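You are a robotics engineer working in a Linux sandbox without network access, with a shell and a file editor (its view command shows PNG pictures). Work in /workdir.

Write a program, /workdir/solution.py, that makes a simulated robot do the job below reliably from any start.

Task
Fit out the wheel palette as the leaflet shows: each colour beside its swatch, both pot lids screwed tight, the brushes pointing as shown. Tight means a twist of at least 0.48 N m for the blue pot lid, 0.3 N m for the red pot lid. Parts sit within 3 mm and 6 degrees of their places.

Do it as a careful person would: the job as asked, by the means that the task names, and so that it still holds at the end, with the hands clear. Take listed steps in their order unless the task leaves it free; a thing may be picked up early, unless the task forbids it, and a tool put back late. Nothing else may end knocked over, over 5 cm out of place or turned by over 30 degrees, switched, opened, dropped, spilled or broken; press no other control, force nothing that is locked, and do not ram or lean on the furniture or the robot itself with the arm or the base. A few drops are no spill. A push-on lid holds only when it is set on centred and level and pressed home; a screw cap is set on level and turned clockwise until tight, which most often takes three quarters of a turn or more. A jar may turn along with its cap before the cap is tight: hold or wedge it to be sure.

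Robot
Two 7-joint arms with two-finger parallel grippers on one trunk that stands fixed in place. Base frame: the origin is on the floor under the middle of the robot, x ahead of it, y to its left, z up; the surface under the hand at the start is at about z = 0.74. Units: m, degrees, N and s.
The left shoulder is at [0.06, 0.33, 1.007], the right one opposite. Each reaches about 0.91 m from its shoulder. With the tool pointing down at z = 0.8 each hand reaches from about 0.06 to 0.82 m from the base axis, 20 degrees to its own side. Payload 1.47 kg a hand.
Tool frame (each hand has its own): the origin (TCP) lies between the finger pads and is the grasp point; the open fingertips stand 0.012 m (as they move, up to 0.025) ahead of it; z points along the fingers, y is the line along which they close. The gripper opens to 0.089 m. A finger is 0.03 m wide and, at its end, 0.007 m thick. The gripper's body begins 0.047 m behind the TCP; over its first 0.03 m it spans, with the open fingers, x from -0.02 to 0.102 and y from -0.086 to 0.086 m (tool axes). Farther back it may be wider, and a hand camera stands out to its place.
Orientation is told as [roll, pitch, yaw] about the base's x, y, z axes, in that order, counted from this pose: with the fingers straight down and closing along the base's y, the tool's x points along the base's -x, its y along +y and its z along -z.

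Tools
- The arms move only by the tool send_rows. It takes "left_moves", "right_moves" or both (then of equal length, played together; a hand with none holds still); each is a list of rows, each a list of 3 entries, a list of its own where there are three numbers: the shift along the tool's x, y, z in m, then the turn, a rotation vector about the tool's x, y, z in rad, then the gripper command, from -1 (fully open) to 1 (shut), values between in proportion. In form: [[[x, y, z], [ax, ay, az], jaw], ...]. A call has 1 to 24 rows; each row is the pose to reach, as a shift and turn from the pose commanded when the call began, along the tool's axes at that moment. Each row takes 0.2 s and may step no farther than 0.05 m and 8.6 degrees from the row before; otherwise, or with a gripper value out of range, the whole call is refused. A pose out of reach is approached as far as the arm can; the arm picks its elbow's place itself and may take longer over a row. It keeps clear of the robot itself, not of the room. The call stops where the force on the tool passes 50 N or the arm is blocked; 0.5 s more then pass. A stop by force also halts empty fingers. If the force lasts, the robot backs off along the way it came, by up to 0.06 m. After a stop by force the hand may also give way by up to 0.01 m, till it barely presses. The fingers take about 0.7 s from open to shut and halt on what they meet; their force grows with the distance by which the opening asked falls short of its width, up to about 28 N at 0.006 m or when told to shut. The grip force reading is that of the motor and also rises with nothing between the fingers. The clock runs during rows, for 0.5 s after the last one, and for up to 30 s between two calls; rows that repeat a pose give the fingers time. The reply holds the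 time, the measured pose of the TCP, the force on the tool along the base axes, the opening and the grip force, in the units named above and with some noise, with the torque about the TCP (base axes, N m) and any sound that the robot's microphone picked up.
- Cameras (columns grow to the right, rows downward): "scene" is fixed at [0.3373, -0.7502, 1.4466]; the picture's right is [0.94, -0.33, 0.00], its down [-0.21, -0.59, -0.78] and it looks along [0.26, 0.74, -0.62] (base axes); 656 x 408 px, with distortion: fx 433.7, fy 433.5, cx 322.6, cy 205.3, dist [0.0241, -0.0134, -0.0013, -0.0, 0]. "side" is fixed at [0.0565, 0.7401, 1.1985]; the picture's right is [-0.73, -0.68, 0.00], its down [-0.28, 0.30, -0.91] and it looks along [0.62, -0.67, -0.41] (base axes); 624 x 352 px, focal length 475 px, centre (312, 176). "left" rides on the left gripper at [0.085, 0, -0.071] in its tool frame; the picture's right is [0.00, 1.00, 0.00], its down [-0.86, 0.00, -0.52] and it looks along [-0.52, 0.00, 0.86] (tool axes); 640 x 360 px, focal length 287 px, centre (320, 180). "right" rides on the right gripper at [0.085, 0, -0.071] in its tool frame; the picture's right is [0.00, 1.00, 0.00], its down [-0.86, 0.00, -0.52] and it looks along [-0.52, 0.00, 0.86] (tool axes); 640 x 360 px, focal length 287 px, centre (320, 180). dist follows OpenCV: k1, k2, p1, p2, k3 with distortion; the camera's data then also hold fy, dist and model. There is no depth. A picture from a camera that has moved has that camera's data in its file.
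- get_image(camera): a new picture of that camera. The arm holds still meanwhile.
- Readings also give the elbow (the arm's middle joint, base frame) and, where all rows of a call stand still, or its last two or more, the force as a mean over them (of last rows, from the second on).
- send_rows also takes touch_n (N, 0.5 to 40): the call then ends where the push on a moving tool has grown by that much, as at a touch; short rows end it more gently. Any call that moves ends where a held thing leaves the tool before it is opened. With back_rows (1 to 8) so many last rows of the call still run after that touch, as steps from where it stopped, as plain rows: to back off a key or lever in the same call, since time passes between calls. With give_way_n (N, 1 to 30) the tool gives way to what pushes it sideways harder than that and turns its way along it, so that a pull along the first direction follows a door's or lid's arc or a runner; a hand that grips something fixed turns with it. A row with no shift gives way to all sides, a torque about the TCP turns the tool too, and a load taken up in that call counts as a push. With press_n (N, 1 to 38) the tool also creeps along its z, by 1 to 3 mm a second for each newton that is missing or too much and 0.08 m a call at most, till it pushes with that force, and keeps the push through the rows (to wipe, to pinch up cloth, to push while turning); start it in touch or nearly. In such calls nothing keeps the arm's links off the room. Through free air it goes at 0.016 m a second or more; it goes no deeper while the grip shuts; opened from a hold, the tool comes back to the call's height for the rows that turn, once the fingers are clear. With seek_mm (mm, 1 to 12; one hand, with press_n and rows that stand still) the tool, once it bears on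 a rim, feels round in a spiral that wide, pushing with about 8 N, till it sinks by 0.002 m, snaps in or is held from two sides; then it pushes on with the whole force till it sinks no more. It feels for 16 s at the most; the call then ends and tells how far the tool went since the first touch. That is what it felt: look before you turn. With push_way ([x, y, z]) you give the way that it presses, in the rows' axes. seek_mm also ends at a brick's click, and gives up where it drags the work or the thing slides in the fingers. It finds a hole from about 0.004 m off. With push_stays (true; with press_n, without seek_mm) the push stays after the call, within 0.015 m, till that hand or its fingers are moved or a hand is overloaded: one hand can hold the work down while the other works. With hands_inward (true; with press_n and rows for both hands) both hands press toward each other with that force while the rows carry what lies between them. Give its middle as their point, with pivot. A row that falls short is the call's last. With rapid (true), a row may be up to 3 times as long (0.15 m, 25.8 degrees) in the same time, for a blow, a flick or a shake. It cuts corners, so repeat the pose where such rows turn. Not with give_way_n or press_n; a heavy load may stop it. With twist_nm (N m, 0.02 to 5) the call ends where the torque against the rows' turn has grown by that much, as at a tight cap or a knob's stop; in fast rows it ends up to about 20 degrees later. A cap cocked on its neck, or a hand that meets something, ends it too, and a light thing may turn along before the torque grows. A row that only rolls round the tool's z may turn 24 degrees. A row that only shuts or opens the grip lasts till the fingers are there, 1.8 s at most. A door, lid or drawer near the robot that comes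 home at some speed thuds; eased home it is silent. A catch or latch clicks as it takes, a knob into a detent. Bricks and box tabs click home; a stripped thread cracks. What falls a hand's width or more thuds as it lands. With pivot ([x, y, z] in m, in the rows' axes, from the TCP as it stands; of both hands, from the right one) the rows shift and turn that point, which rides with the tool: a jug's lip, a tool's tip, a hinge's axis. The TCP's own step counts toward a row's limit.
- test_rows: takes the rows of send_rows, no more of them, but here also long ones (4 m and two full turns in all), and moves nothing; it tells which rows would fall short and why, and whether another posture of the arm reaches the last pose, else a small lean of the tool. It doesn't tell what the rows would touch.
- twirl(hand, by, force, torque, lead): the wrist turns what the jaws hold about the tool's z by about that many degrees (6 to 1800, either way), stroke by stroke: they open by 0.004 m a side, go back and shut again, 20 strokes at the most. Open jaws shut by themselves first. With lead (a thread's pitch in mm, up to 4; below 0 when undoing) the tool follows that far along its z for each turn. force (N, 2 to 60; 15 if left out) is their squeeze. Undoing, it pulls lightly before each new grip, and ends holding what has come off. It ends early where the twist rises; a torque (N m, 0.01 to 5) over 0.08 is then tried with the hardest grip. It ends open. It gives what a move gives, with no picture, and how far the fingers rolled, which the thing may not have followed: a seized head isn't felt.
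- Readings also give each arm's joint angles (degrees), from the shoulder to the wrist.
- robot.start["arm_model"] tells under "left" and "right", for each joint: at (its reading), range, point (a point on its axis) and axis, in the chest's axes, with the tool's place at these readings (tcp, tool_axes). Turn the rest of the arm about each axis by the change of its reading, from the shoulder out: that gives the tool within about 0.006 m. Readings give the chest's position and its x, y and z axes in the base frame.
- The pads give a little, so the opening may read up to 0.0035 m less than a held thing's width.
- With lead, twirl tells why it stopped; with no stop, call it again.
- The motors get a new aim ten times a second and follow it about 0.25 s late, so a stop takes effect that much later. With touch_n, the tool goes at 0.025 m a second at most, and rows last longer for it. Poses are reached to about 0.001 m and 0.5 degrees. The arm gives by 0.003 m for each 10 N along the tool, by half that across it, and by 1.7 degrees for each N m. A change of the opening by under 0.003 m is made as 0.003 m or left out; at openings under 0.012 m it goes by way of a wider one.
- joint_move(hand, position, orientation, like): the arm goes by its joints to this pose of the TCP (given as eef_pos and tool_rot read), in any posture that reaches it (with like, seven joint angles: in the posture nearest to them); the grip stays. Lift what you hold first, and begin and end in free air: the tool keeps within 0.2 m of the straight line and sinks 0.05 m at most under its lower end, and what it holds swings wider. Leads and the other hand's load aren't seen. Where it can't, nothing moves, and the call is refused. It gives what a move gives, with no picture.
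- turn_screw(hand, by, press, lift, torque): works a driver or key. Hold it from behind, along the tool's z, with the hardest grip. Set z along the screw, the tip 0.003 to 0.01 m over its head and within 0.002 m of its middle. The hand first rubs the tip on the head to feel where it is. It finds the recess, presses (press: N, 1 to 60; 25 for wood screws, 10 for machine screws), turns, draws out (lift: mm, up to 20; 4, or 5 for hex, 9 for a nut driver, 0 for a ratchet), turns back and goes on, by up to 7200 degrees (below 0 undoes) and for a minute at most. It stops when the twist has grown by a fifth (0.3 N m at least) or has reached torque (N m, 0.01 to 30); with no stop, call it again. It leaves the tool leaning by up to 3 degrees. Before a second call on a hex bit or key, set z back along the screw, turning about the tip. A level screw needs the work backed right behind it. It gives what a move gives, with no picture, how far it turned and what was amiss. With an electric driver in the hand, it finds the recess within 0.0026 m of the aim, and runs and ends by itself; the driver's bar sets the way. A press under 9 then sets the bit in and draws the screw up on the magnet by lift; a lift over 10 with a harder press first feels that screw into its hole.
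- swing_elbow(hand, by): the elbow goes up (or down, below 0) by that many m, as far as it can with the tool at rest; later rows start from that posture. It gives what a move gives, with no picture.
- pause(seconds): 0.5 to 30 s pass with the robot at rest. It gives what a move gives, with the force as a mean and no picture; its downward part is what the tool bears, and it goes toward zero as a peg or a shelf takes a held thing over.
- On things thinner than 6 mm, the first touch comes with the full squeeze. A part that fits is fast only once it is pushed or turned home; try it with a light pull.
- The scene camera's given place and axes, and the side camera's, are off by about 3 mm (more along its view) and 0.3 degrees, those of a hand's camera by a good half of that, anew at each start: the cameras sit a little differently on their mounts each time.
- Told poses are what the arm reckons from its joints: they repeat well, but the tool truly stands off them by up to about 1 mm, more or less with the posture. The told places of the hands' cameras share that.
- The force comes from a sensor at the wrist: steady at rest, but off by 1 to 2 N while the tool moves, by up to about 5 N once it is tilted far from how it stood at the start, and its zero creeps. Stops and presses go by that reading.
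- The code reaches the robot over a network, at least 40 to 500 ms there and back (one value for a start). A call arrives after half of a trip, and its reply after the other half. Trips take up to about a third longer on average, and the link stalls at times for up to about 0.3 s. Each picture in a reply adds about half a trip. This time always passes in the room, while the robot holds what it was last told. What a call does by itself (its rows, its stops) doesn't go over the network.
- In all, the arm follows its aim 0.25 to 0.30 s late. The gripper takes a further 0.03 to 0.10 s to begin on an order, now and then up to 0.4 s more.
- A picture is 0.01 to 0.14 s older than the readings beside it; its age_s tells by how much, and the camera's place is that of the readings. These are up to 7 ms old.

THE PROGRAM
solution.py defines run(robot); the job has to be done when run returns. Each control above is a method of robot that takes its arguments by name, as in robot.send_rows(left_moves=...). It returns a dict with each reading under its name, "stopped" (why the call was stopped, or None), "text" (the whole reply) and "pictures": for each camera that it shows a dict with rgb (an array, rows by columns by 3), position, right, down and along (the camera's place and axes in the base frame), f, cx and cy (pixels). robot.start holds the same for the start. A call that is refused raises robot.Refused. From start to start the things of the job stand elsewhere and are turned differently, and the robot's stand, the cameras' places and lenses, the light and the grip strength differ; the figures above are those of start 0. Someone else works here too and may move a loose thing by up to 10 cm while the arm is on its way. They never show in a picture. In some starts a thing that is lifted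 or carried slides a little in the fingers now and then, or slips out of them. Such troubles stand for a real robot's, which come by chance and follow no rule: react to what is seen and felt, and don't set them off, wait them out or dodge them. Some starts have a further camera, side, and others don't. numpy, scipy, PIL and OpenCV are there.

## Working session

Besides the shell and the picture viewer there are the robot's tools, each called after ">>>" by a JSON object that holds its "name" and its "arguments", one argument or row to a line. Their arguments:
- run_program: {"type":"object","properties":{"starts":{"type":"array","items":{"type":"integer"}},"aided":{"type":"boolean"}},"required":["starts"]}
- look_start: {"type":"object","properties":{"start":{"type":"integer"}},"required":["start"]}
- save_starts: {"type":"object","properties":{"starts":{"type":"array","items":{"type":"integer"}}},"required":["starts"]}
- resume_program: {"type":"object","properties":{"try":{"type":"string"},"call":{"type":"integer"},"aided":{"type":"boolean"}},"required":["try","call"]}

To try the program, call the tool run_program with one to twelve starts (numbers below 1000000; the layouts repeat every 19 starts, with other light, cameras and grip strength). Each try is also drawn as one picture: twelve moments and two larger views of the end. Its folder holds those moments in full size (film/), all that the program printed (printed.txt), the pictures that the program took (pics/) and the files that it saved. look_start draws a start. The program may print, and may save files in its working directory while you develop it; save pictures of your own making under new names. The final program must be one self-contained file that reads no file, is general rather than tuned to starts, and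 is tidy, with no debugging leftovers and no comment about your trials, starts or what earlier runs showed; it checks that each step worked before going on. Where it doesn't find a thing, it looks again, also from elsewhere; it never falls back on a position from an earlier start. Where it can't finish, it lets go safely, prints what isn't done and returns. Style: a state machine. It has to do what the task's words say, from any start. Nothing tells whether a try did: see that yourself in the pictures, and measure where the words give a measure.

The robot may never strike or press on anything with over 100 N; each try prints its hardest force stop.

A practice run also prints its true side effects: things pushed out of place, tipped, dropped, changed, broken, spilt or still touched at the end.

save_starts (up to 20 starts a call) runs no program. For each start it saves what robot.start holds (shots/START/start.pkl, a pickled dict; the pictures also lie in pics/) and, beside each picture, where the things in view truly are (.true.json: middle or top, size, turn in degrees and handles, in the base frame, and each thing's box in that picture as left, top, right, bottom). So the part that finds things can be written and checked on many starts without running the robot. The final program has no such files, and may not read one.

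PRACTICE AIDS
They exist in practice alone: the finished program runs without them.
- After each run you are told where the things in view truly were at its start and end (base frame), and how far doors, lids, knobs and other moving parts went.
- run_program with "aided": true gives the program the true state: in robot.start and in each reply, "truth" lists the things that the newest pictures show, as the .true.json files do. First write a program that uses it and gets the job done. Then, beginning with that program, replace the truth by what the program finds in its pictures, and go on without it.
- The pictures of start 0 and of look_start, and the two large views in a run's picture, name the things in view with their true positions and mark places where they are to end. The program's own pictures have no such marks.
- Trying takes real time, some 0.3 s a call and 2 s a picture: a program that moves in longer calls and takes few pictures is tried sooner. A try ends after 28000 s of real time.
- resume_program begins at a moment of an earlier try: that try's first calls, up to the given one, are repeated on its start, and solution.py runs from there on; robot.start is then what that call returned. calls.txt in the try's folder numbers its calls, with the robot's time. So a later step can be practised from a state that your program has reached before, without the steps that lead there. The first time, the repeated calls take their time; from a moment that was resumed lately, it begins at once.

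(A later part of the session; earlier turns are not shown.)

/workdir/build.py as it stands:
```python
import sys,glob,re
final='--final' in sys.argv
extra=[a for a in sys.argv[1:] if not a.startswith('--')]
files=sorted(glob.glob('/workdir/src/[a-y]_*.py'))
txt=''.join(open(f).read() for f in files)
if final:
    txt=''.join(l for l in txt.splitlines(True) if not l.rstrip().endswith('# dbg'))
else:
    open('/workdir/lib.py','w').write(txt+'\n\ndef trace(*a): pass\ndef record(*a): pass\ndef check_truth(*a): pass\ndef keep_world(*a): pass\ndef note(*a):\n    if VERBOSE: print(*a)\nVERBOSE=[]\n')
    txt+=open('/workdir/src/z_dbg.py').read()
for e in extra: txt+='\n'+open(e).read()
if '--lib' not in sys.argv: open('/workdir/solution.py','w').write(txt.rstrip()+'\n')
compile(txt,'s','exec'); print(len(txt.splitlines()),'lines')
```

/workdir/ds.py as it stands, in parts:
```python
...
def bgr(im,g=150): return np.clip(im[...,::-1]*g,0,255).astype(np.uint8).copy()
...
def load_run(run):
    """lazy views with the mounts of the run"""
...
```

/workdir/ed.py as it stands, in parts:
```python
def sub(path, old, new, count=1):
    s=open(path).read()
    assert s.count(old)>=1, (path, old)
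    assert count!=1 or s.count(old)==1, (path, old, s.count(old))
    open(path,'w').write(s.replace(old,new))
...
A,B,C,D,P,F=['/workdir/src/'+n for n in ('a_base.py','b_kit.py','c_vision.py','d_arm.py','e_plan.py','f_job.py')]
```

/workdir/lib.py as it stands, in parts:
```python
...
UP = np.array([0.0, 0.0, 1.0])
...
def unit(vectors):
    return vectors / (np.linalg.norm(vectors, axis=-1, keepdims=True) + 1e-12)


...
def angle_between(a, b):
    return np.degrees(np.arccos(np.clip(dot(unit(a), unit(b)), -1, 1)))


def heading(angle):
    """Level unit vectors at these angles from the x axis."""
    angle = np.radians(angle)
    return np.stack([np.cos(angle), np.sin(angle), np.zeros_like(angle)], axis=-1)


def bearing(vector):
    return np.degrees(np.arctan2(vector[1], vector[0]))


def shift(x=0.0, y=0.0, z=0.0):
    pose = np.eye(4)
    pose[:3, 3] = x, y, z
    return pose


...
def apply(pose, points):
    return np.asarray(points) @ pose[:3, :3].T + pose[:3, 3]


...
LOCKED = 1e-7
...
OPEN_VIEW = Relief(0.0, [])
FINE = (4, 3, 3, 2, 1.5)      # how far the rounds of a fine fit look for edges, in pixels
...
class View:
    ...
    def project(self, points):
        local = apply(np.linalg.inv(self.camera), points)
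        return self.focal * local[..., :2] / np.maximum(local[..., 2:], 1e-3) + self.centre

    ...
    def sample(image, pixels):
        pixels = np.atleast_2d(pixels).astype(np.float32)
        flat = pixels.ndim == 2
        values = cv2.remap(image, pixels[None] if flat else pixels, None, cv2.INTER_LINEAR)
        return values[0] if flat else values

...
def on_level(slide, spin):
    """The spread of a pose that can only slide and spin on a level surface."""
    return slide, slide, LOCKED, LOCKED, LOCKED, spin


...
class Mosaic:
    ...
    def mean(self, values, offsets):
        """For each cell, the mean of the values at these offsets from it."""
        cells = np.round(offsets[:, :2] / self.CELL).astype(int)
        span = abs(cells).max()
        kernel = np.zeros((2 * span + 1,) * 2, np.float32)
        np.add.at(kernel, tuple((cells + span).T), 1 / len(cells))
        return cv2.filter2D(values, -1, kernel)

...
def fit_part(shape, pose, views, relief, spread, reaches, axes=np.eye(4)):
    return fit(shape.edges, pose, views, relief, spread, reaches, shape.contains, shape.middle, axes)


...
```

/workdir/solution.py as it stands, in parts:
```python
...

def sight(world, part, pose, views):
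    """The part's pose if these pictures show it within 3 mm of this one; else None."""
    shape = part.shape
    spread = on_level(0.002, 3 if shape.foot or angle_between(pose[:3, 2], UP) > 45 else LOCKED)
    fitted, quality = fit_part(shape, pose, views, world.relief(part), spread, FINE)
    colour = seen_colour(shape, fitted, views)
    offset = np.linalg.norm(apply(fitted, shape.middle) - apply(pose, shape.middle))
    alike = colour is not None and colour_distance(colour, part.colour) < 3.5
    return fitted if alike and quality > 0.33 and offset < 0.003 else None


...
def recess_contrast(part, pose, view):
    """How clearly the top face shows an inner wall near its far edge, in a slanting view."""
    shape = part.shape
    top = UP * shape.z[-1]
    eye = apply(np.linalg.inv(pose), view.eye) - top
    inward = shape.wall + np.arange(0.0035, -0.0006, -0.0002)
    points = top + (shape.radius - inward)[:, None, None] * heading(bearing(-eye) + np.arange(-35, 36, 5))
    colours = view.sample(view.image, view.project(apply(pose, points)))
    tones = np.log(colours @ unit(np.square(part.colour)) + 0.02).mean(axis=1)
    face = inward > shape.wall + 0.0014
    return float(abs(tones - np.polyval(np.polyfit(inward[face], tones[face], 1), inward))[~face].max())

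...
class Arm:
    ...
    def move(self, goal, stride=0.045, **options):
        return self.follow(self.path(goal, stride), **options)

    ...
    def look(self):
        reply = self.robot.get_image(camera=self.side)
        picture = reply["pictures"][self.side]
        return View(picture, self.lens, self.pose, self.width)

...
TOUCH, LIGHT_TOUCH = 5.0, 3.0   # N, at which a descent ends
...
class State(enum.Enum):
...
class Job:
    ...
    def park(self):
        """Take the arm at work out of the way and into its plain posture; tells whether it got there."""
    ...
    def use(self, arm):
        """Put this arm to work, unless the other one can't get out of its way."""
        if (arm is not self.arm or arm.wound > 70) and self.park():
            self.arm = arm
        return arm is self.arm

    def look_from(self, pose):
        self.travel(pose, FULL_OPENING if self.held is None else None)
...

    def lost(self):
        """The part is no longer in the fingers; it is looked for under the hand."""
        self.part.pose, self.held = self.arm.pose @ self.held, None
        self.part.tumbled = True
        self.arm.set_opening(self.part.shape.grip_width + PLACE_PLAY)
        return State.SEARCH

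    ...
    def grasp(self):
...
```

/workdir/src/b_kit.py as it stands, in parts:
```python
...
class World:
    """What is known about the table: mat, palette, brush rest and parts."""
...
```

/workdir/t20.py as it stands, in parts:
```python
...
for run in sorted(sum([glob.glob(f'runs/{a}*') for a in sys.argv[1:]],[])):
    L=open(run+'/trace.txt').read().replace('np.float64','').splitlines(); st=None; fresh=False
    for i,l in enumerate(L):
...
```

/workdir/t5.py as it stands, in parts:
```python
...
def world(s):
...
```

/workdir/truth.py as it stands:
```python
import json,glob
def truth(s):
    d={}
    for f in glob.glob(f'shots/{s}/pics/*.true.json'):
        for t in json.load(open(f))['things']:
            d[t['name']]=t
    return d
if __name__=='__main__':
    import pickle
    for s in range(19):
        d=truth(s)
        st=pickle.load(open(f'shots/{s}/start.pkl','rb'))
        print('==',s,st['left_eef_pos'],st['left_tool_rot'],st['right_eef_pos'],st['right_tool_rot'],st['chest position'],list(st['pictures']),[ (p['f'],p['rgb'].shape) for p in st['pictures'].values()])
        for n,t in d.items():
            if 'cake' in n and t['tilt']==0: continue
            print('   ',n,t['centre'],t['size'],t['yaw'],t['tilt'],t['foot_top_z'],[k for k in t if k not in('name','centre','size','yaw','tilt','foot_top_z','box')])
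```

View /workdir/v/m.png

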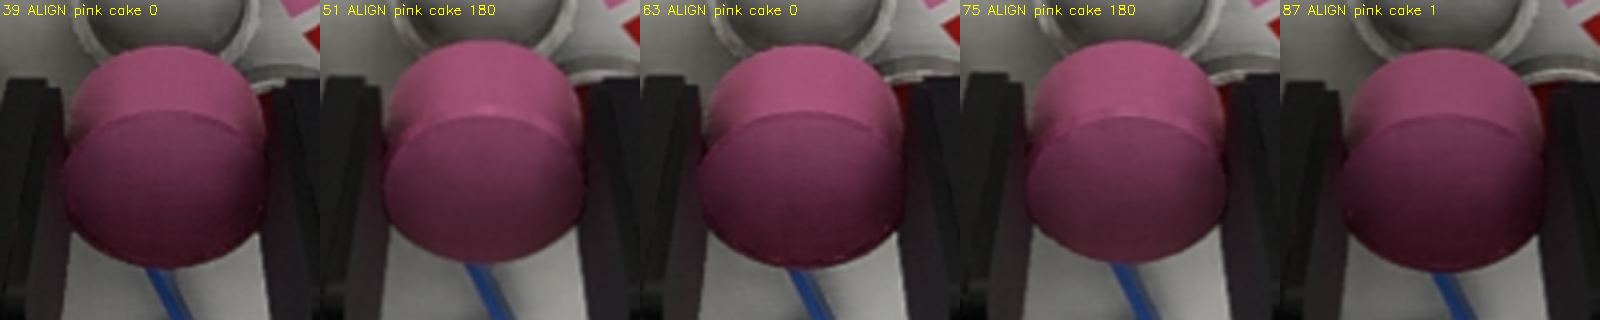

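```bash
cd /workdir && export OMP_NUM_THREADS=1 OPENBLAS_NUM_THREADS=1 && sed -n 140,175p src/b_kit.py && cat > t50.py <<'E'
from ds import *
ims=[]
def profile(part,pose,view):
    shape=part.shape; top = UP * shape.z[-1]
    eye = apply(np.linalg.inv(pose), view.eye) - top
    inward = shape.wall + np.arange(0.0035, -0.0016, -0.0002)
    points = top + (shape.radius - inward)[:, None, None] * heading(bearing(-eye) + np.arange(-35, 36, 5))
    colours = view.sample(view.image, view.project(apply(pose, points)))
    tones = np.log(colours @ unit(np.square(part.colour)) + 0.02).mean(axis=1)
    face = inward > shape.wall + 0.0014
    return (tones - np.polyval(np.polyfit(inward[face], tones[face], 1), inward))[9:], tones[0]
for run in sorted(glob.glob('runs/025_*')):
    get,ctx,L=load_run(run); W=World(); P={p.name:p for p in W.parts}
    for k,c in ctx.items():
        if not c.startswith('EXAMINE') or not any(n in c for n in ('black','brown','red cake')): continue
        v=get(k); part=P[c[8:]]
        t=[t for m,t in v.truth.items() if c[8:].split()[0] in m and 'cake' in m]
        if not t: print(run,k,c,'no truth',list(v.truth)[:3]); continue
        t=t[0]; pose=shift(*np.array(t['centre'])-part.shape.middle)
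        pose,q=fit_part(part.shape,pose,[v],OPEN_VIEW,on_level(0.002,LOCKED),FINE)
        pr,t0=profile(part,pose,v)
        print(run[5:],k,c[8:13],t['tilt'],round(t0,1),' '.join('%5.2f'%x for x in pr))
        if 'black' in c:
            im=cv2.getRectSubPix(bgr(v.image,330),(90,90),tuple(map(float,v.project(np.array(t['centre']))))); ims.append(cv2.resize(im,(320,320),interpolation=cv2.INTER_CUBIC))
while len(ims)%5: ims.append(ims[0]*0)
cv2.imwrite('v/m.png',np.vstack([np.hstack(ims[i:i+5]) for i in range(0,len(ims),5)]))
E
python t50.py
```

```text
            inside |= (np.maximum(abs(x), abs(y)) < self.foot[0] - 0.0002) & (z < self.foot[1])
        return inside & (z < self.z[-1] - 0.0002)


CAKE = Shape([(0, 0.015), (0.016, 0.015)], [(0, 0.01455, 0), (0.0159, 0.01495, 0)],
             circle(0.008, 0.014, 16), (0.008, 0.0095, 0.011), 0.03, mouth=1, wall=0.0015)
CUP = Shape([(0, 0.027), (0.022, 0.027)], [(0, 0.0268, 0), (0.0217, 0.0271, 1), (0.0217, 0.0242, -1)],
            circle(0.014, 0.003, 16), (0.009, 0.012, 0.015), 0.054, mouth=1, wall=0.0028)
TAPE = Shape([(0, 0.021), (0.018, 0.021)], [(0, 0.021, 0), (0.018, 0.021, 0), (0.018, 0.0124, 0)],
             circle(0.0162, 0.018, 16), (0.007, 0.0095, 0.012), 0.041, hollow=True)
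POT = Shape([(0, 0.021), (0.034, 0.021), (0.0341, 0.0195), (0.045, 0.0195)],
            [(0.045, 0.0195, 0), (0.045, 0.0165, 0)],
            circle(0.014, 0.02, 16), (0.018, 0.023), 0.042, foot=(0.0238, 0.004))
LID = Shape([(0, 0.0233), (0.0125, 0.0233)], [(0, 0.0233, 0), (0.0119, 0.0233, 0)],
            circle(0.012, 0.012, 16), (0.0028, 0.0045, 0.0065), 0.047, hollow=True, mouth=-1, wall=0.0032)
BRUSH = Shape([(-0.088, 0.0027), (-0.076, 0.0048), (0.036, 0.0048), (0.045, 0.004), (0.0451, 0.0034),
               (0.068, 0.0027), (0.076, 0.0032), (0.09, 0.0005)],
              [(-0.088, 0.0027, 0), (0.045, 0.0039, 0), (0.068, 0.0028, 0)],
              grid((-0.002, 0.002), (-0.002, 0.002), np.linspace(-0.07, 0.03, 16)), (0.007, 0.0035), 0.01, lying=True)
HANDLE_MIDDLE, HANDLE_GRIPS = -0.0215, (-0.012, 0.008, -0.032, 0.028, -0.052)


@dataclass(eq=False)
class Part:
    name: str
    step: int                 # its step on the leaflet
    shape: Shape
    colour: tuple
    place: np.ndarray         # its pose on the palette
    depth: float              # how far it sinks from the rim of its seat to that pose
    torque: float = 0.0       # the twist that makes a lid tight
    pot: "Part" = None        # and the pot that it closes
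    makes_way: "Part" = None  # the part for which it was moved aside
    pose: np.ndarray = None   # where it was last seen, or None
    hint: np.ndarray = None   # where it was before it went missing
    views: list = field(default_factory=list)   # pictures since it last moved
025_start13 83 black 180 -1.3  0.00 -0.00 -0.00 -0.01 -0.02 -0.04 -0.07 -0.08 -0.07  0.00  0.10  0.20  0.33  0.46  0.58  0.66  0.69
025_start13 84 black 180 -1.7  0.01  0.02  0.03  0.04  0.04  0.04  0.03  0.01  0.01  0.03  0.09  0.22  0.39  0.57  0.75  0.91  1.04
025_start13 85 black 180 -0.5  0.00  0.00  0.00  0.00  0.01  0.00 -0.01 -0.02 -0.03 -0.02  0.03  0.14  0.28  0.43  0.58  0.72  0.84
025_start39 25 red c 180 -0.2  0.00  0.00  0.00  0.00  0.00 -0.00 -0.01 -0.02 -0.04 -0.06 -0.06 -0.06 -0.05 -0.06 -0.13 -0.25 -0.43
025_start39 26 red c 180 -0.4 -0.00 -0.00 -0.00 -0.00 -0.00 -0.01 -0.01 -0.02 -0.04 -0.07 -0.10 -0.11 -0.10 -0.08 -0.07 -0.09 -0.14
025_start39 27 red c 180 -0.4  0.00  0.00  0.00  0.00  0.00 -0.00 -0.01 -0.02 -0.04 -0.07 -0.11 -0.13 -0.10 -0.02  0.07  0.12  0.13
025_start39 38 red c 0 -0.4  0.00  0.00 -0.00 -0.01 -0.03 -0.07 -0.12 -0.17 -0.21 -0.21 -0.19 -0.17 -0.16 -0.14 -0.14 -0.13 -0.14
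025_start39 39 red c 0 -0.5  0.00  0.00 -0.00 -0.01 -0.03 -0.07 -0.13 -0.20 -0.25 -0.27 -0.26 -0.24 -0.22 -0.21 -0.21 -0.23 -0.26
025_start39 40 red c 0 0.0  0.00  0.00 -0.00 -0.00 -0.03 -0.07 -0.13 -0.19 -0.24 -0.25 -0.22 -0.18 -0.13 -0.08 -0.03  0.03  0.10
025_start39 83 black 180 -0.9 -0.00 -0.01 -0.01 -0.01 -0.01 -0.00 -0.00 -0.01 -0.03 -0.04 -0.02  0.03  0.11  0.22  0.36  0.48  0.52
025_start39 84 black 180 -1.4 -0.00 -0.00 -0.01 -0.00  0.01  0.02  0.03  0.02 -0.03 -0.12 -0.19 -0.15  0.07  0.44  0.82  1.10  1.27
025_start39 85 black 180 -1.6  0.01  0.01  0.00 -0.02 -0.02 -0.04 -0.06 -0.09 -0.18 -0.31 -0.43 -0.37 -0.10  0.31  0.74  1.01  1.17
025_start39 99 brown 180 -0.5  0.00  0.00  0.01  0.02  0.02  0.02  0.02  0.00 -0.02 -0.04 -0.07 -0.05 -0.01  0.07  0.15  0.22  0.26
025_start39 100 brown 180 -1.0 -0.00  0.00  0.01  0.02  0.02  0.01  0.01 -0.01 -0.04 -0.08 -0.13 -0.14 -0.03  0.14  0.31  0.42  0.47
025_start39 101 brown 180 -0.9 -0.00 -0.00 -0.00  0.00  0.01  0.02  0.02  0.01 -0.01 -0.05 -0.09 -0.09  0.00  0.16  0.31  0.43  0.46
025_start39 112 brown 0 -0.8 -0.00  0.01  0.04  0.07  0.05 -0.05 -0.22 -0.46 -0.62 -0.65 -0.47 -0.33 -0.26 -0.22 -0.14  0.03  0.23
025_start39 113 brown 0 -0.7  0.00  0.02  0.04  0.05  0.05 -0.05 -0.26 -0.54 -0.79 -0.74 -0.56 -0.42 -0.34 -0.29 -0.17  0.05  0.26
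025_start39 114 brown 0 -0.9 -0.00  0.00  0.03  0.05  0.05 -0.03 -0.23 -0.47 -0.74 -0.71 -0.55 -0.41 -0.34 -0.32 -0.24 -0.05  0.14
025_start44 58 black 180 -1.0 -0.00 -0.01 -0.02 -0.02 -0.03 -0.03 -0.04 -0.04 -0.03 -0.01  0.01  0.03  0.03  0.01 -0.03 -0.13 -0.24
025_start44 59 black 180 -1.4 -0.00 -0.00 -0.01 -0.01 -0.02 -0.04 -0.07 -0.11 -0.11 -0.04  0.15  0.39  0.65  0.89  1.10  1.28  1.42
025_start44 60 black 180 -1.7 -0.01 -0.02 -0.03 -0.04 -0.05 -0.08 -0.12 -0.16 -0.17 -0.14  0.00  0.20  0.44  0.65  0.86  1.05  1.19
```

View /workdir/v/m.png

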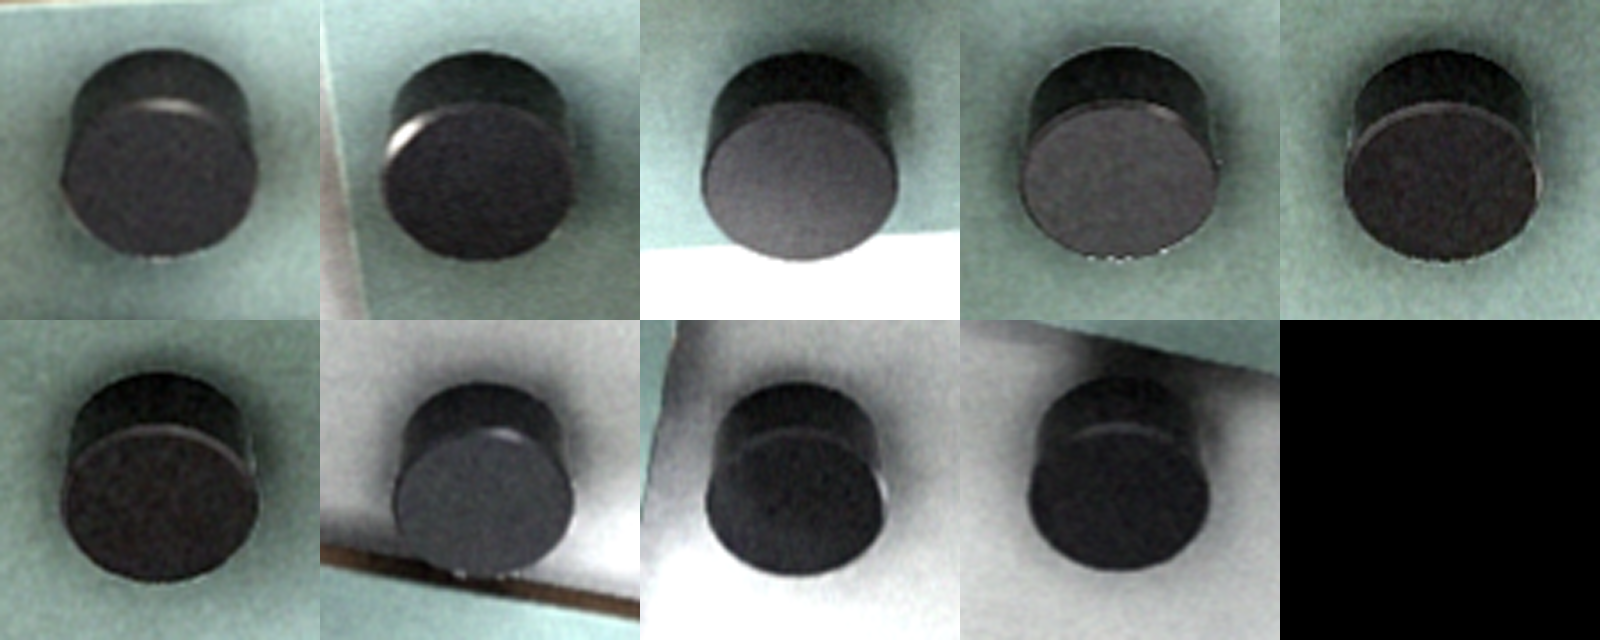

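```bash
cd /workdir && export OMP_NUM_THREADS=1 OPENBLAS_NUM_THREADS=1 && cat > t51.py <<'E'
from ds import *
import collections
def profile(part,pose,view):
    shape=part.shape; top = UP * shape.z[-1]
    eye = apply(np.linalg.inv(pose), view.eye) - top
    inward = shape.wall + np.arange(0.0035, -0.0016, -0.0002)
    points = top + (shape.radius - inward)[:, None, None] * heading(bearing(-eye) + np.arange(-35, 36, 5))
    colours = view.sample(view.image, view.project(apply(pose, points)))
    tones = np.log(colours @ unit(np.square(part.colour)) + 0.02).mean(axis=1)
    face = inward > shape.wall + 0.0014
    return (tones - np.polyval(np.polyfit(inward[face], tones[face], 1), inward))[9:]
ends=(6,7,8,9,11)
rows=[]
for run in sorted(glob.glob('runs/025_*')):
    get,ctx,L=load_run(run); W=World(); P={p.name:p for p in W.parts}
    ks=[k for k,c in ctx.items() if c.startswith('EXAMINE') and 'lid' not in c]
    for j in range(0,len(ks),3):
        out=[]
        for k in ks[j:j+3]:
            c=ctx[k]; v=get(k); part=P[c[8:]]
            t=[t for m,t in v.truth.items() if (c[8:].split()[0] in m and 'cake' in m) or ('cup' in c and 'cup' in m)]
            if not t: continue
            t=t[0]; pose=shift(*np.array(t['centre'])-part.shape.middle)
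            pose,q=fit_part(part.shape,pose,[v],OPEN_VIEW,on_level(0.002,LOCKED),FINE)
            pr=profile(part,pose,v); out.append([abs(pr[2:e+1]).max() for e in ends]); tilt=t['tilt']
        if out: rows.append((tilt>90,run[-2:],c[8:14],np.mean(out,0).round(2)))
for r in sorted(rows,key=lambda r:(r[0],r[3][1])): print(*r)
# upright cakes in the hover pictures
res=collections.defaultdict(list)
for run in sorted(glob.glob('runs/021_*')):
    get,ctx,L=load_run(run); W=World(); P={p.name:p for p in W.parts}
    for k,c in ctx.items():
        if c.startswith('APPROACH') and 'cake' in c:
            v=get(k); part=P[c[9:]]
            t=[t for m,t in v.truth.items() if (c[9:].split()[0] in m and 'cake' in m)]
            if not t: continue
            t=t[0]; pose=shift(*np.array(t['centre'])-part.shape.middle)
            if not 25<angle_between(v.eye-t['centre'],UP)<58: continue
            pose,q=fit_part(part.shape,pose,[v],OPEN_VIEW,on_level(0.002,LOCKED),FINE)
            pr=profile(part,pose,v); res[part.name].append([abs(pr[2:e+1]).max() for e in ends])
for n,r in res.items(): print(n,len(r),np.percentile(r,10,axis=0).round(2),np.median(r,axis=0).round(2))
E
python t51.py
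```

```text
False 13 pink c [0.05 0.08 0.11 0.13 0.13]
False 13 yellow [0.12 0.15 0.16 0.17 0.17]
False 31 orange [0.1  0.15 0.18 0.18 0.18]
False 39 red ca [0.13 0.19 0.24 0.24 0.24]
False 44 pink c [0.15 0.19 0.21 0.21 0.21]
False 13 beige  [0.16 0.2  0.22 0.22 0.22]
False 31 green  [0.12 0.2  0.26 0.27 0.27]
False 31 pink c [0.15 0.21 0.23 0.23 0.23]
False 39 pink c [0.15 0.21 0.23 0.23 0.23]
False 44 grey c [0.17 0.23 0.27 0.28 0.28]
False 44 beige  [0.19 0.23 0.24 0.24 0.24]
False 31 pink c [0.21 0.25 0.28 0.28 0.28]
False 13 mixing [0.22 0.3  0.36 0.42 0.46]
False 31 grey c [0.17 0.34 0.49 0.56 0.56]
False 31 mixing [0.33 0.43 0.52 0.57 0.6 ]
False 39 mixing [0.33 0.44 0.52 0.58 0.61]
False 39 brown  [0.24 0.49 0.72 0.73 0.73]
True 31 pink c [0.   0.   0.01 0.01 0.02]
True 31 mixing [0.   0.   0.   0.   0.01]
True 13 yellow [0.   0.01 0.01 0.01 0.02]
True 13 beige  [0.   0.01 0.01 0.02 0.02]
True 13 mixing [0.   0.01 0.01 0.01 0.01]
True 31 orange [0.   0.01 0.02 0.03 0.04]
True 31 green  [0.01 0.01 0.02 0.02 0.03]
True 31 grey c [0.01 0.01 0.01 0.01 0.05]
True 39 pink c [0.01 0.01 0.01 0.02 0.03]
True 39 mixing [0.01 0.01 0.01 0.01 0.01]
True 44 pink c [0.01 0.01 0.01 0.02 0.03]
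True 44 beige  [0.01 0.01 0.01 0.01 0.01]
True 39 red ca [0.01 0.02 0.04 0.06 0.1 ]
True 39 brown  [0.02 0.02 0.03 0.05 0.1 ]
True 44 grey c [0.02 0.02 0.02 0.03 0.03]
True 44 mixing [0.01 0.02 0.02 0.02 0.02]
True 13 black  [0.04 0.05 0.05 0.05 0.19]
True 39 black  [0.03 0.05 0.08 0.16 0.22]
True 44 black  [0.08 0.1  0.11 0.11 0.21]
orange cake 7 [0.01 0.01 0.01 0.02 0.04] [0.01 0.03 0.06 0.08 0.08]
red cake 9 [0.01 0.01 0.04 0.07 0.14] [0.06 0.09 0.13 0.16 0.17]
pink cake 12 [0.01 0.01 0.01 0.02 0.03] [0.05 0.1  0.12 0.12 0.12]
green cake 10 [0.03 0.07 0.1  0.12 0.13] [0.09 0.15 0.21 0.22 0.22]
teal cake 11 [0.07 0.09 0.11 0.11 0.11] [0.07 0.11 0.14 0.16 0.16]
black cake 12 [0.08 0.18 0.27 0.28 0.36] [0.14 0.3  0.51 0.65 0.68]
grey cake 10 [0.05 0.1  0.12 0.12 0.12] [0.09 0.14 0.16 0.17 0.17]
brown cake 13 [0.06 0.16 0.23 0.25 0.25] [0.15 0.23 0.29 0.41 0.45]
beige cake 11 [0.04 0.06 0.07 0.08 0.08] [0.09 0.13 0.17 0.18 0.18]
yellow cake 6 [0.04 0.06 0.06 0.06 0.06] [0.1  0.13 0.14 0.14 0.14]
purple cake 11 [0.06 0.1  0.12 0.13 0.13] [0.09 0.16 0.19 0.21 0.21]
blue cake 10 [0.07 0.1  0.13 0.17 0.17] [0.08 0.14 0.17 0.2  0.21]
```

```bash
cd /workdir && export OMP_NUM_THREADS=1 OPENBLAS_NUM_THREADS=1 && cp -r src old/src_v9 && grep -n "recess_limit" src/*.py && cat ed.py && sed -n 175,290p src/b_kit.py
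```

```text
src/b_kit.py:180:    recess_limit: float = 0.11  # the contrast from which a face counts as recessed
src/f_job.py:223:        note('   recess', np.round(contrasts, 2), round(part.recess_limit, 2))  # dbg
src/f_job.py:227:        if contrasts and part.shape.mouth * (np.mean(contrasts) - part.recess_limit) < 0:
src/f_job.py:228:            part.pose, part.recess_limit = part.shape.reversed(part.pose), (part.recess_limit + np.mean(contrasts)) / 2
def sub(path, old, new, count=1):
    s=open(path).read()
    assert s.count(old)>=1, (path, old)
    assert count!=1 or s.count(old)==1, (path, old, s.count(old))
    open(path,'w').write(s.replace(old,new))
def between(path, start, end, new):
    s=open(path).read()
    a=s.index(start); b=s.index(end,a) if end else len(s)
    open(path,'w').write(s[:a]+new+s[b:])
A,B,C,D,P,F=['/workdir/src/'+n for n in ('a_base.py','b_kit.py','c_vision.py','d_arm.py','e_plan.py','f_job.py')]
    views: list = field(default_factory=list)   # pictures since it last moved
    seated: bool = False
    turned: float = 0.0       # how far a lid has been screwed on
    twist: float = 0.0        # and the twist that it has taken
    tumbled: bool = False     # it has fallen or been tipped, so that either face may be up
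    recess_limit: float = 0.11  # the contrast from which a face counts as recessed
    attempts: int = 0

    @property
    def middle(self):
        return apply(self.pose, self.shape.middle)

    @property
    def done(self):
        return self.seated and self.twist >= self.torque

    def doubt(self):
        """Forget a loose part's pose; one that was seated counts as seated until it is seen elsewhere."""
        if self.pose is not None and not self.seated:
            self.hint, self.pose = self.pose, None

    def sunk(self, turned):
        """How far a lid has run down its thread after this turn."""
        return min(self.depth, THREAD_PITCH * turned / 360)


def kit():
    """All parts with their steps, as the leaflet shows them."""
    steps = {2: "pink red orange yellow", 3: "green teal blue purple", 4: "black grey brown beige"}
    parts = [Part(f"{name} cake", step, CAKE, COLOURS[name], shift(*WELLS[name]), 0.0055)
             for step, names in steps.items() for name in names.split()]
    parts.append(Part("mixing cup", 5, CUP, (0.85, 0.89, 0.93), shift(*HUB), 0.0045))
    for name, colour in POT_COLOURS.items():
        socket = shift(*SOCKETS[name])
        pot = Part(f"{name} pot", 6, POT, colour, socket, SOCKET_HEIGHT)
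        parts += [pot, Part(f"{name} lid", 7, LID, colour, raised(socket, LID_LOOSE), 0.004, TIGHT[name], pot)]
    parts.append(Part("tape roll", 8, TAPE, (1.135, 1.03, 0.74), shift(*PEG), 0.02))
    for name, row in CLIP_ROWS.items():
        place = shift(row, 0.0, 0.017) @ turn((-90, 0, 0))
        parts.append(Part(f"{name} brush", 9, BRUSH, BRUSH_COLOURS[name], place, 0.008))
    return parts


class Relief:
    """A height map, drawn from (height, outline) prisms."""
    ORIGIN, SIZE, CELL = np.array([0.1, -0.9]), (1000, 1700), 0.001

    def __init__(self, floor, prisms):
        self.floor, self.cells = floor, np.full(self.SIZE, floor, np.float32)
        for height, outline in sorted(prisms, key=lambda prism: prism[0]):
            corners = np.round((outline[:, :2] - self.ORIGIN)[:, ::-1] / self.CELL * 16).astype(np.int32)
            cv2.fillConvexPoly(self.cells, cv2.convexHull(corners), float(height), shift=4)

    def height(self, points, margin=0.0):
        """The greatest height within the margin of each point."""
        index = np.round((points[..., :2] - self.ORIGIN) / self.CELL).astype(int)
        index = np.clip(index, 0, np.subtract(self.SIZE, 1))
        cells, span = self.cells, round(margin / self.CELL)
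        if span and index.size:
            flat = index.reshape(-1, 2)
            low, high = np.maximum(flat.min(axis=0) - span, 0), flat.max(axis=0) + span + 1
            kernel = cv2.getStructuringElement(cv2.MORPH_ELLIPSE, (2 * span + 1,) * 2)
            cells, index = cv2.dilate(cells[low[0]:high[0], low[1]:high[1]], kernel), index - low
        return cells[index[..., 0], index[..., 1]]


class World:
    """What is known about the table: mat, palette, brush rest and parts."""

    def __init__(self):
        self.palette = self.mat = None
        self.rests = {}           # for each brush, its pose on the rest
        self.parts = kit()
        self.palette_tops = palette_tops()

    @property
    def table(self):
        if self.palette is None:
            return TABLE_TOP
        return self.palette[2, 3] - PLATE_THICKNESS - MAT_THICKNESS

    def goal(self, part):
        goal = self.palette @ part.place
        if part.pot and part.pot.seated:
            goal[:2, 3] = part.pot.pose[:2, 3]
        return raised(goal, -part.sunk(part.turned))

    def move_palette(self, palette):
        for part in self.parts:
            if part.seated:
                part.pose, part.views = palette @ np.linalg.inv(self.palette) @ part.pose, []
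        self.palette = palette

    def covered(self, part):
        return any(other.pot is part and other.seated for other in self.parts)

    def put(self, part, pose, views=()):
        """Note where a part is, and whether that is its place; one that has fallen there is seated anew."""
        part.pose, part.views, part.seated = pose, list(views), False
        if pose is None:
            return
        goal = self.goal(part)
        offset = part.middle - apply(goal, part.shape.middle)
        near = np.hypot(*offset[:2]) < 0.0027 and abs(offset[2]) < 0.0025
        slipped = part.shape.lying and abs(dot(offset, goal[:3, 2])) > 0.0017     # the clips let a brush slide
        part.seated = bool(near and not (slipped or part.tumbled) and angle_between(pose[:3, 2], goal[:3, 2]) < 6)
        if not part.seated:
            part.turned = part.twist = 0.0
        off_plate = np.any(abs(apply(np.linalg.inv(self.palette), part.middle)[:2]) > PLATE_HALF)
        if part.shape.lying and abs(pose[2, 2]) < 0.05 and off_plate and part.middle[2] > self.table + 0.025:
            self.rests[part] = shift(*pose[:3, 3]) @ turn(UP * (bearing(pose[:3, 2]) - 90))

    def relief(self, *without):
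        """The height map of all that is known, except for these parts."""
        prisms = []
```

```bash
cd /workdir && export OMP_NUM_THREADS=1 OPENBLAS_NUM_THREADS=1 && cat > e70.py <<'E'
from ed import *
sub(C,"np.arange(0.0035, -0.0006, -0.0002)","np.arange(0.0035, 0.0, -0.0002)")
sub(C,"unit(np.square(part.colour)) + 0.02)","unit(np.square(part.colour)) + 0.25)")
sub(B,"    recess_limit: float = 0.11  # the contrast from which a face counts as recessed","    recess_limit: float = 0.065     # the contrast from which a face counts as recessed")
sub(C,"def sight(world, part, pose, views):","def sight(world, part, pose, views, least=0.33):")
sub(C,"alike and quality > 0.33 and","alike and quality > least and")
sub(F,"""            self.park()
            return State.CHOOSE
        view, relief = self.arm.look(), world.relief(part)
        pose = sight(world, part, part.pose, [view])
""","""            return self.fell_short(transfer.arm, transfer.pick)
        view, relief = self.arm.look(), world.relief(part)
        pose = sight(world, part, part.pose, [view], 0.33 if part.attempts < 4 else 0.2)
""")
sub(F,"""            self.park()
            return State.CHOOSE
        self.arm.move(start, 0.02, touch_n=TOUCH)
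""","""            return self.fell_short(self.stroke.arm, start)
        self.arm.move(start, 0.02, touch_n=TOUCH)
""")
sub(F,"""    def lost(self):
""","""    def fell_short(self, arm, grasp):
        \"\"\"The arm didn't get to the part; it starts afresh and, where that hasn't helped, tries another grasp.\"\"\"
        if self.part.attempts > 2:
            arm.misses.append(grasp)
        self.park()
        return State.CHOOSE

    def lost(self):
""")
E
python e70.py && python build.py --lib && python build.py --final && cat > t52.py <<'E'
from ds import *
rows=[]
for run in sorted(glob.glob('runs/025_*')):
    get,ctx,L=load_run(run); W=World(); P={p.name:p for p in W.parts}
    ks=[k for k,c in ctx.items() if c.startswith('EXAMINE')]
    lids={'39':[(0.3902,-0.1377,0.7462)]}
    for j in range(0,len(ks),3):
        out=[]
        for k in ks[j:j+3]:
            c=ctx[k]; v=get(k); part=P[c[8:]]
            t=[t for m,t in v.truth.items() if (c[8:].split()[0] in m and 'cake' in m and 'cake' in c) or ('cup' in c and 'cup' in m)]
            if 'lid' in c and run[-2:]=='39': t=[dict(centre=np.array(lids['39'][0]),tilt=180)]
            if not t: continue
            t=t[0]; pose=shift(*np.array(t['centre'])-part.shape.middle)
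            pose,q=fit_part(part.shape,pose,[v],OPEN_VIEW,on_level(0.002,LOCKED),FINE)
            out.append(recess_contrast(part,pose,v)); tilt=t['tilt']
        if out: rows.append((tilt>90,run[-2:],c[8:15],np.mean(out,0).round(3)))
print(*[r[1:] for r in sorted(rows,key=lambda r:r[3]) if not r[0]]); print(*[r[1:] for r in sorted(rows,key=lambda r:r[3]) if r[0]])
E
python t52.py | sed 's/np.float64//g'; awk 'length>120' solution.py | wc -l; grep -nE "note\(|trace\(|dbg|check_truth|truth" solution.py; python -m pyflakes solution.py 2>&1 | head; sed -n 1,40p solution.py
```

```text
1937 lines
1855 lines
('13', 'pink ca', (0.092)) ('13', 'yellow ', (0.137)) ('31', 'orange ', (0.141)) ('44', 'pink ca', (0.17)) ('13', 'beige c', (0.172)) ('39', 'red cak', (0.173)) ('31', 'green c', (0.176)) ('44', 'beige c', (0.184)) ('31', 'pink ca', (0.185)) ('39', 'pink ca', (0.187)) ('44', 'grey ca', (0.203)) ('31', 'pink ca', (0.218)) ('13', 'mixing ', (0.315)) ('31', 'grey ca', (0.359)) ('39', 'brown c', (0.398)) ('31', 'mixing ', (0.451)) ('39', 'mixing ', (0.453))
('31', 'grey ca', (0.004)) ('31', 'mixing ', (0.004)) ('31', 'pink ca', (0.005)) ('13', 'mixing ', (0.006)) ('13', 'yellow ', (0.007)) ('44', 'beige c', (0.007)) ('39', 'mixing ', (0.008)) ('44', 'pink ca', (0.01)) ('13', 'beige c', (0.011)) ('39', 'pink ca', (0.011)) ('31', 'orange ', (0.013)) ('31', 'green c', (0.013)) ('44', 'mixing ', (0.016)) ('39', 'brown c', (0.017)) ('44', 'grey ca', (0.018)) ('13', 'black c', (0.028)) ('39', 'red cak', (0.028)) ('39', 'black c', (0.037)) ('44', 'black c', (0.052)) ('39', 'red lid', (0.397))
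0
python3.13: No module named pyflakes
"""Fit out the wheel palette: colour cakes, mixing cup, pots, lids, tape roll and brushes.

The hand cameras find the palette and the parts by fitting their outlines. One part after
the other is then grasped, carried, seated by touch and checked in a picture.
Lengths are in metres and angles in degrees; a pose is a 4 x 4 matrix in the base frame.
"""
import enum
from dataclasses import dataclass, field, replace
from functools import cache, partial

import cv2
import numpy as np
from scipy.ndimage import gaussian_filter
from scipy.spatial.transform import Rotation
from scipy.special import expit

# ---------------------------------------------------------------------------- geometry

UP = np.array([0.0, 0.0, 1.0])
TOOL_DOWN = np.diag([-1.0, 1.0, -1.0, 1.0])


def unit(vectors):
    return vectors / (np.linalg.norm(vectors, axis=-1, keepdims=True) + 1e-12)


def dot(a, b):
    return np.sum(a * b, axis=-1)


def angle_between(a, b):
    return np.degrees(np.arccos(np.clip(dot(unit(a), unit(b)), -1, 1)))


def heading(angle):
    """Level unit vectors at these angles from the x axis."""
    angle = np.radians(angle)
    return np.stack([np.cos(angle), np.sin(angle), np.zeros_like(angle)], axis=-1)
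```

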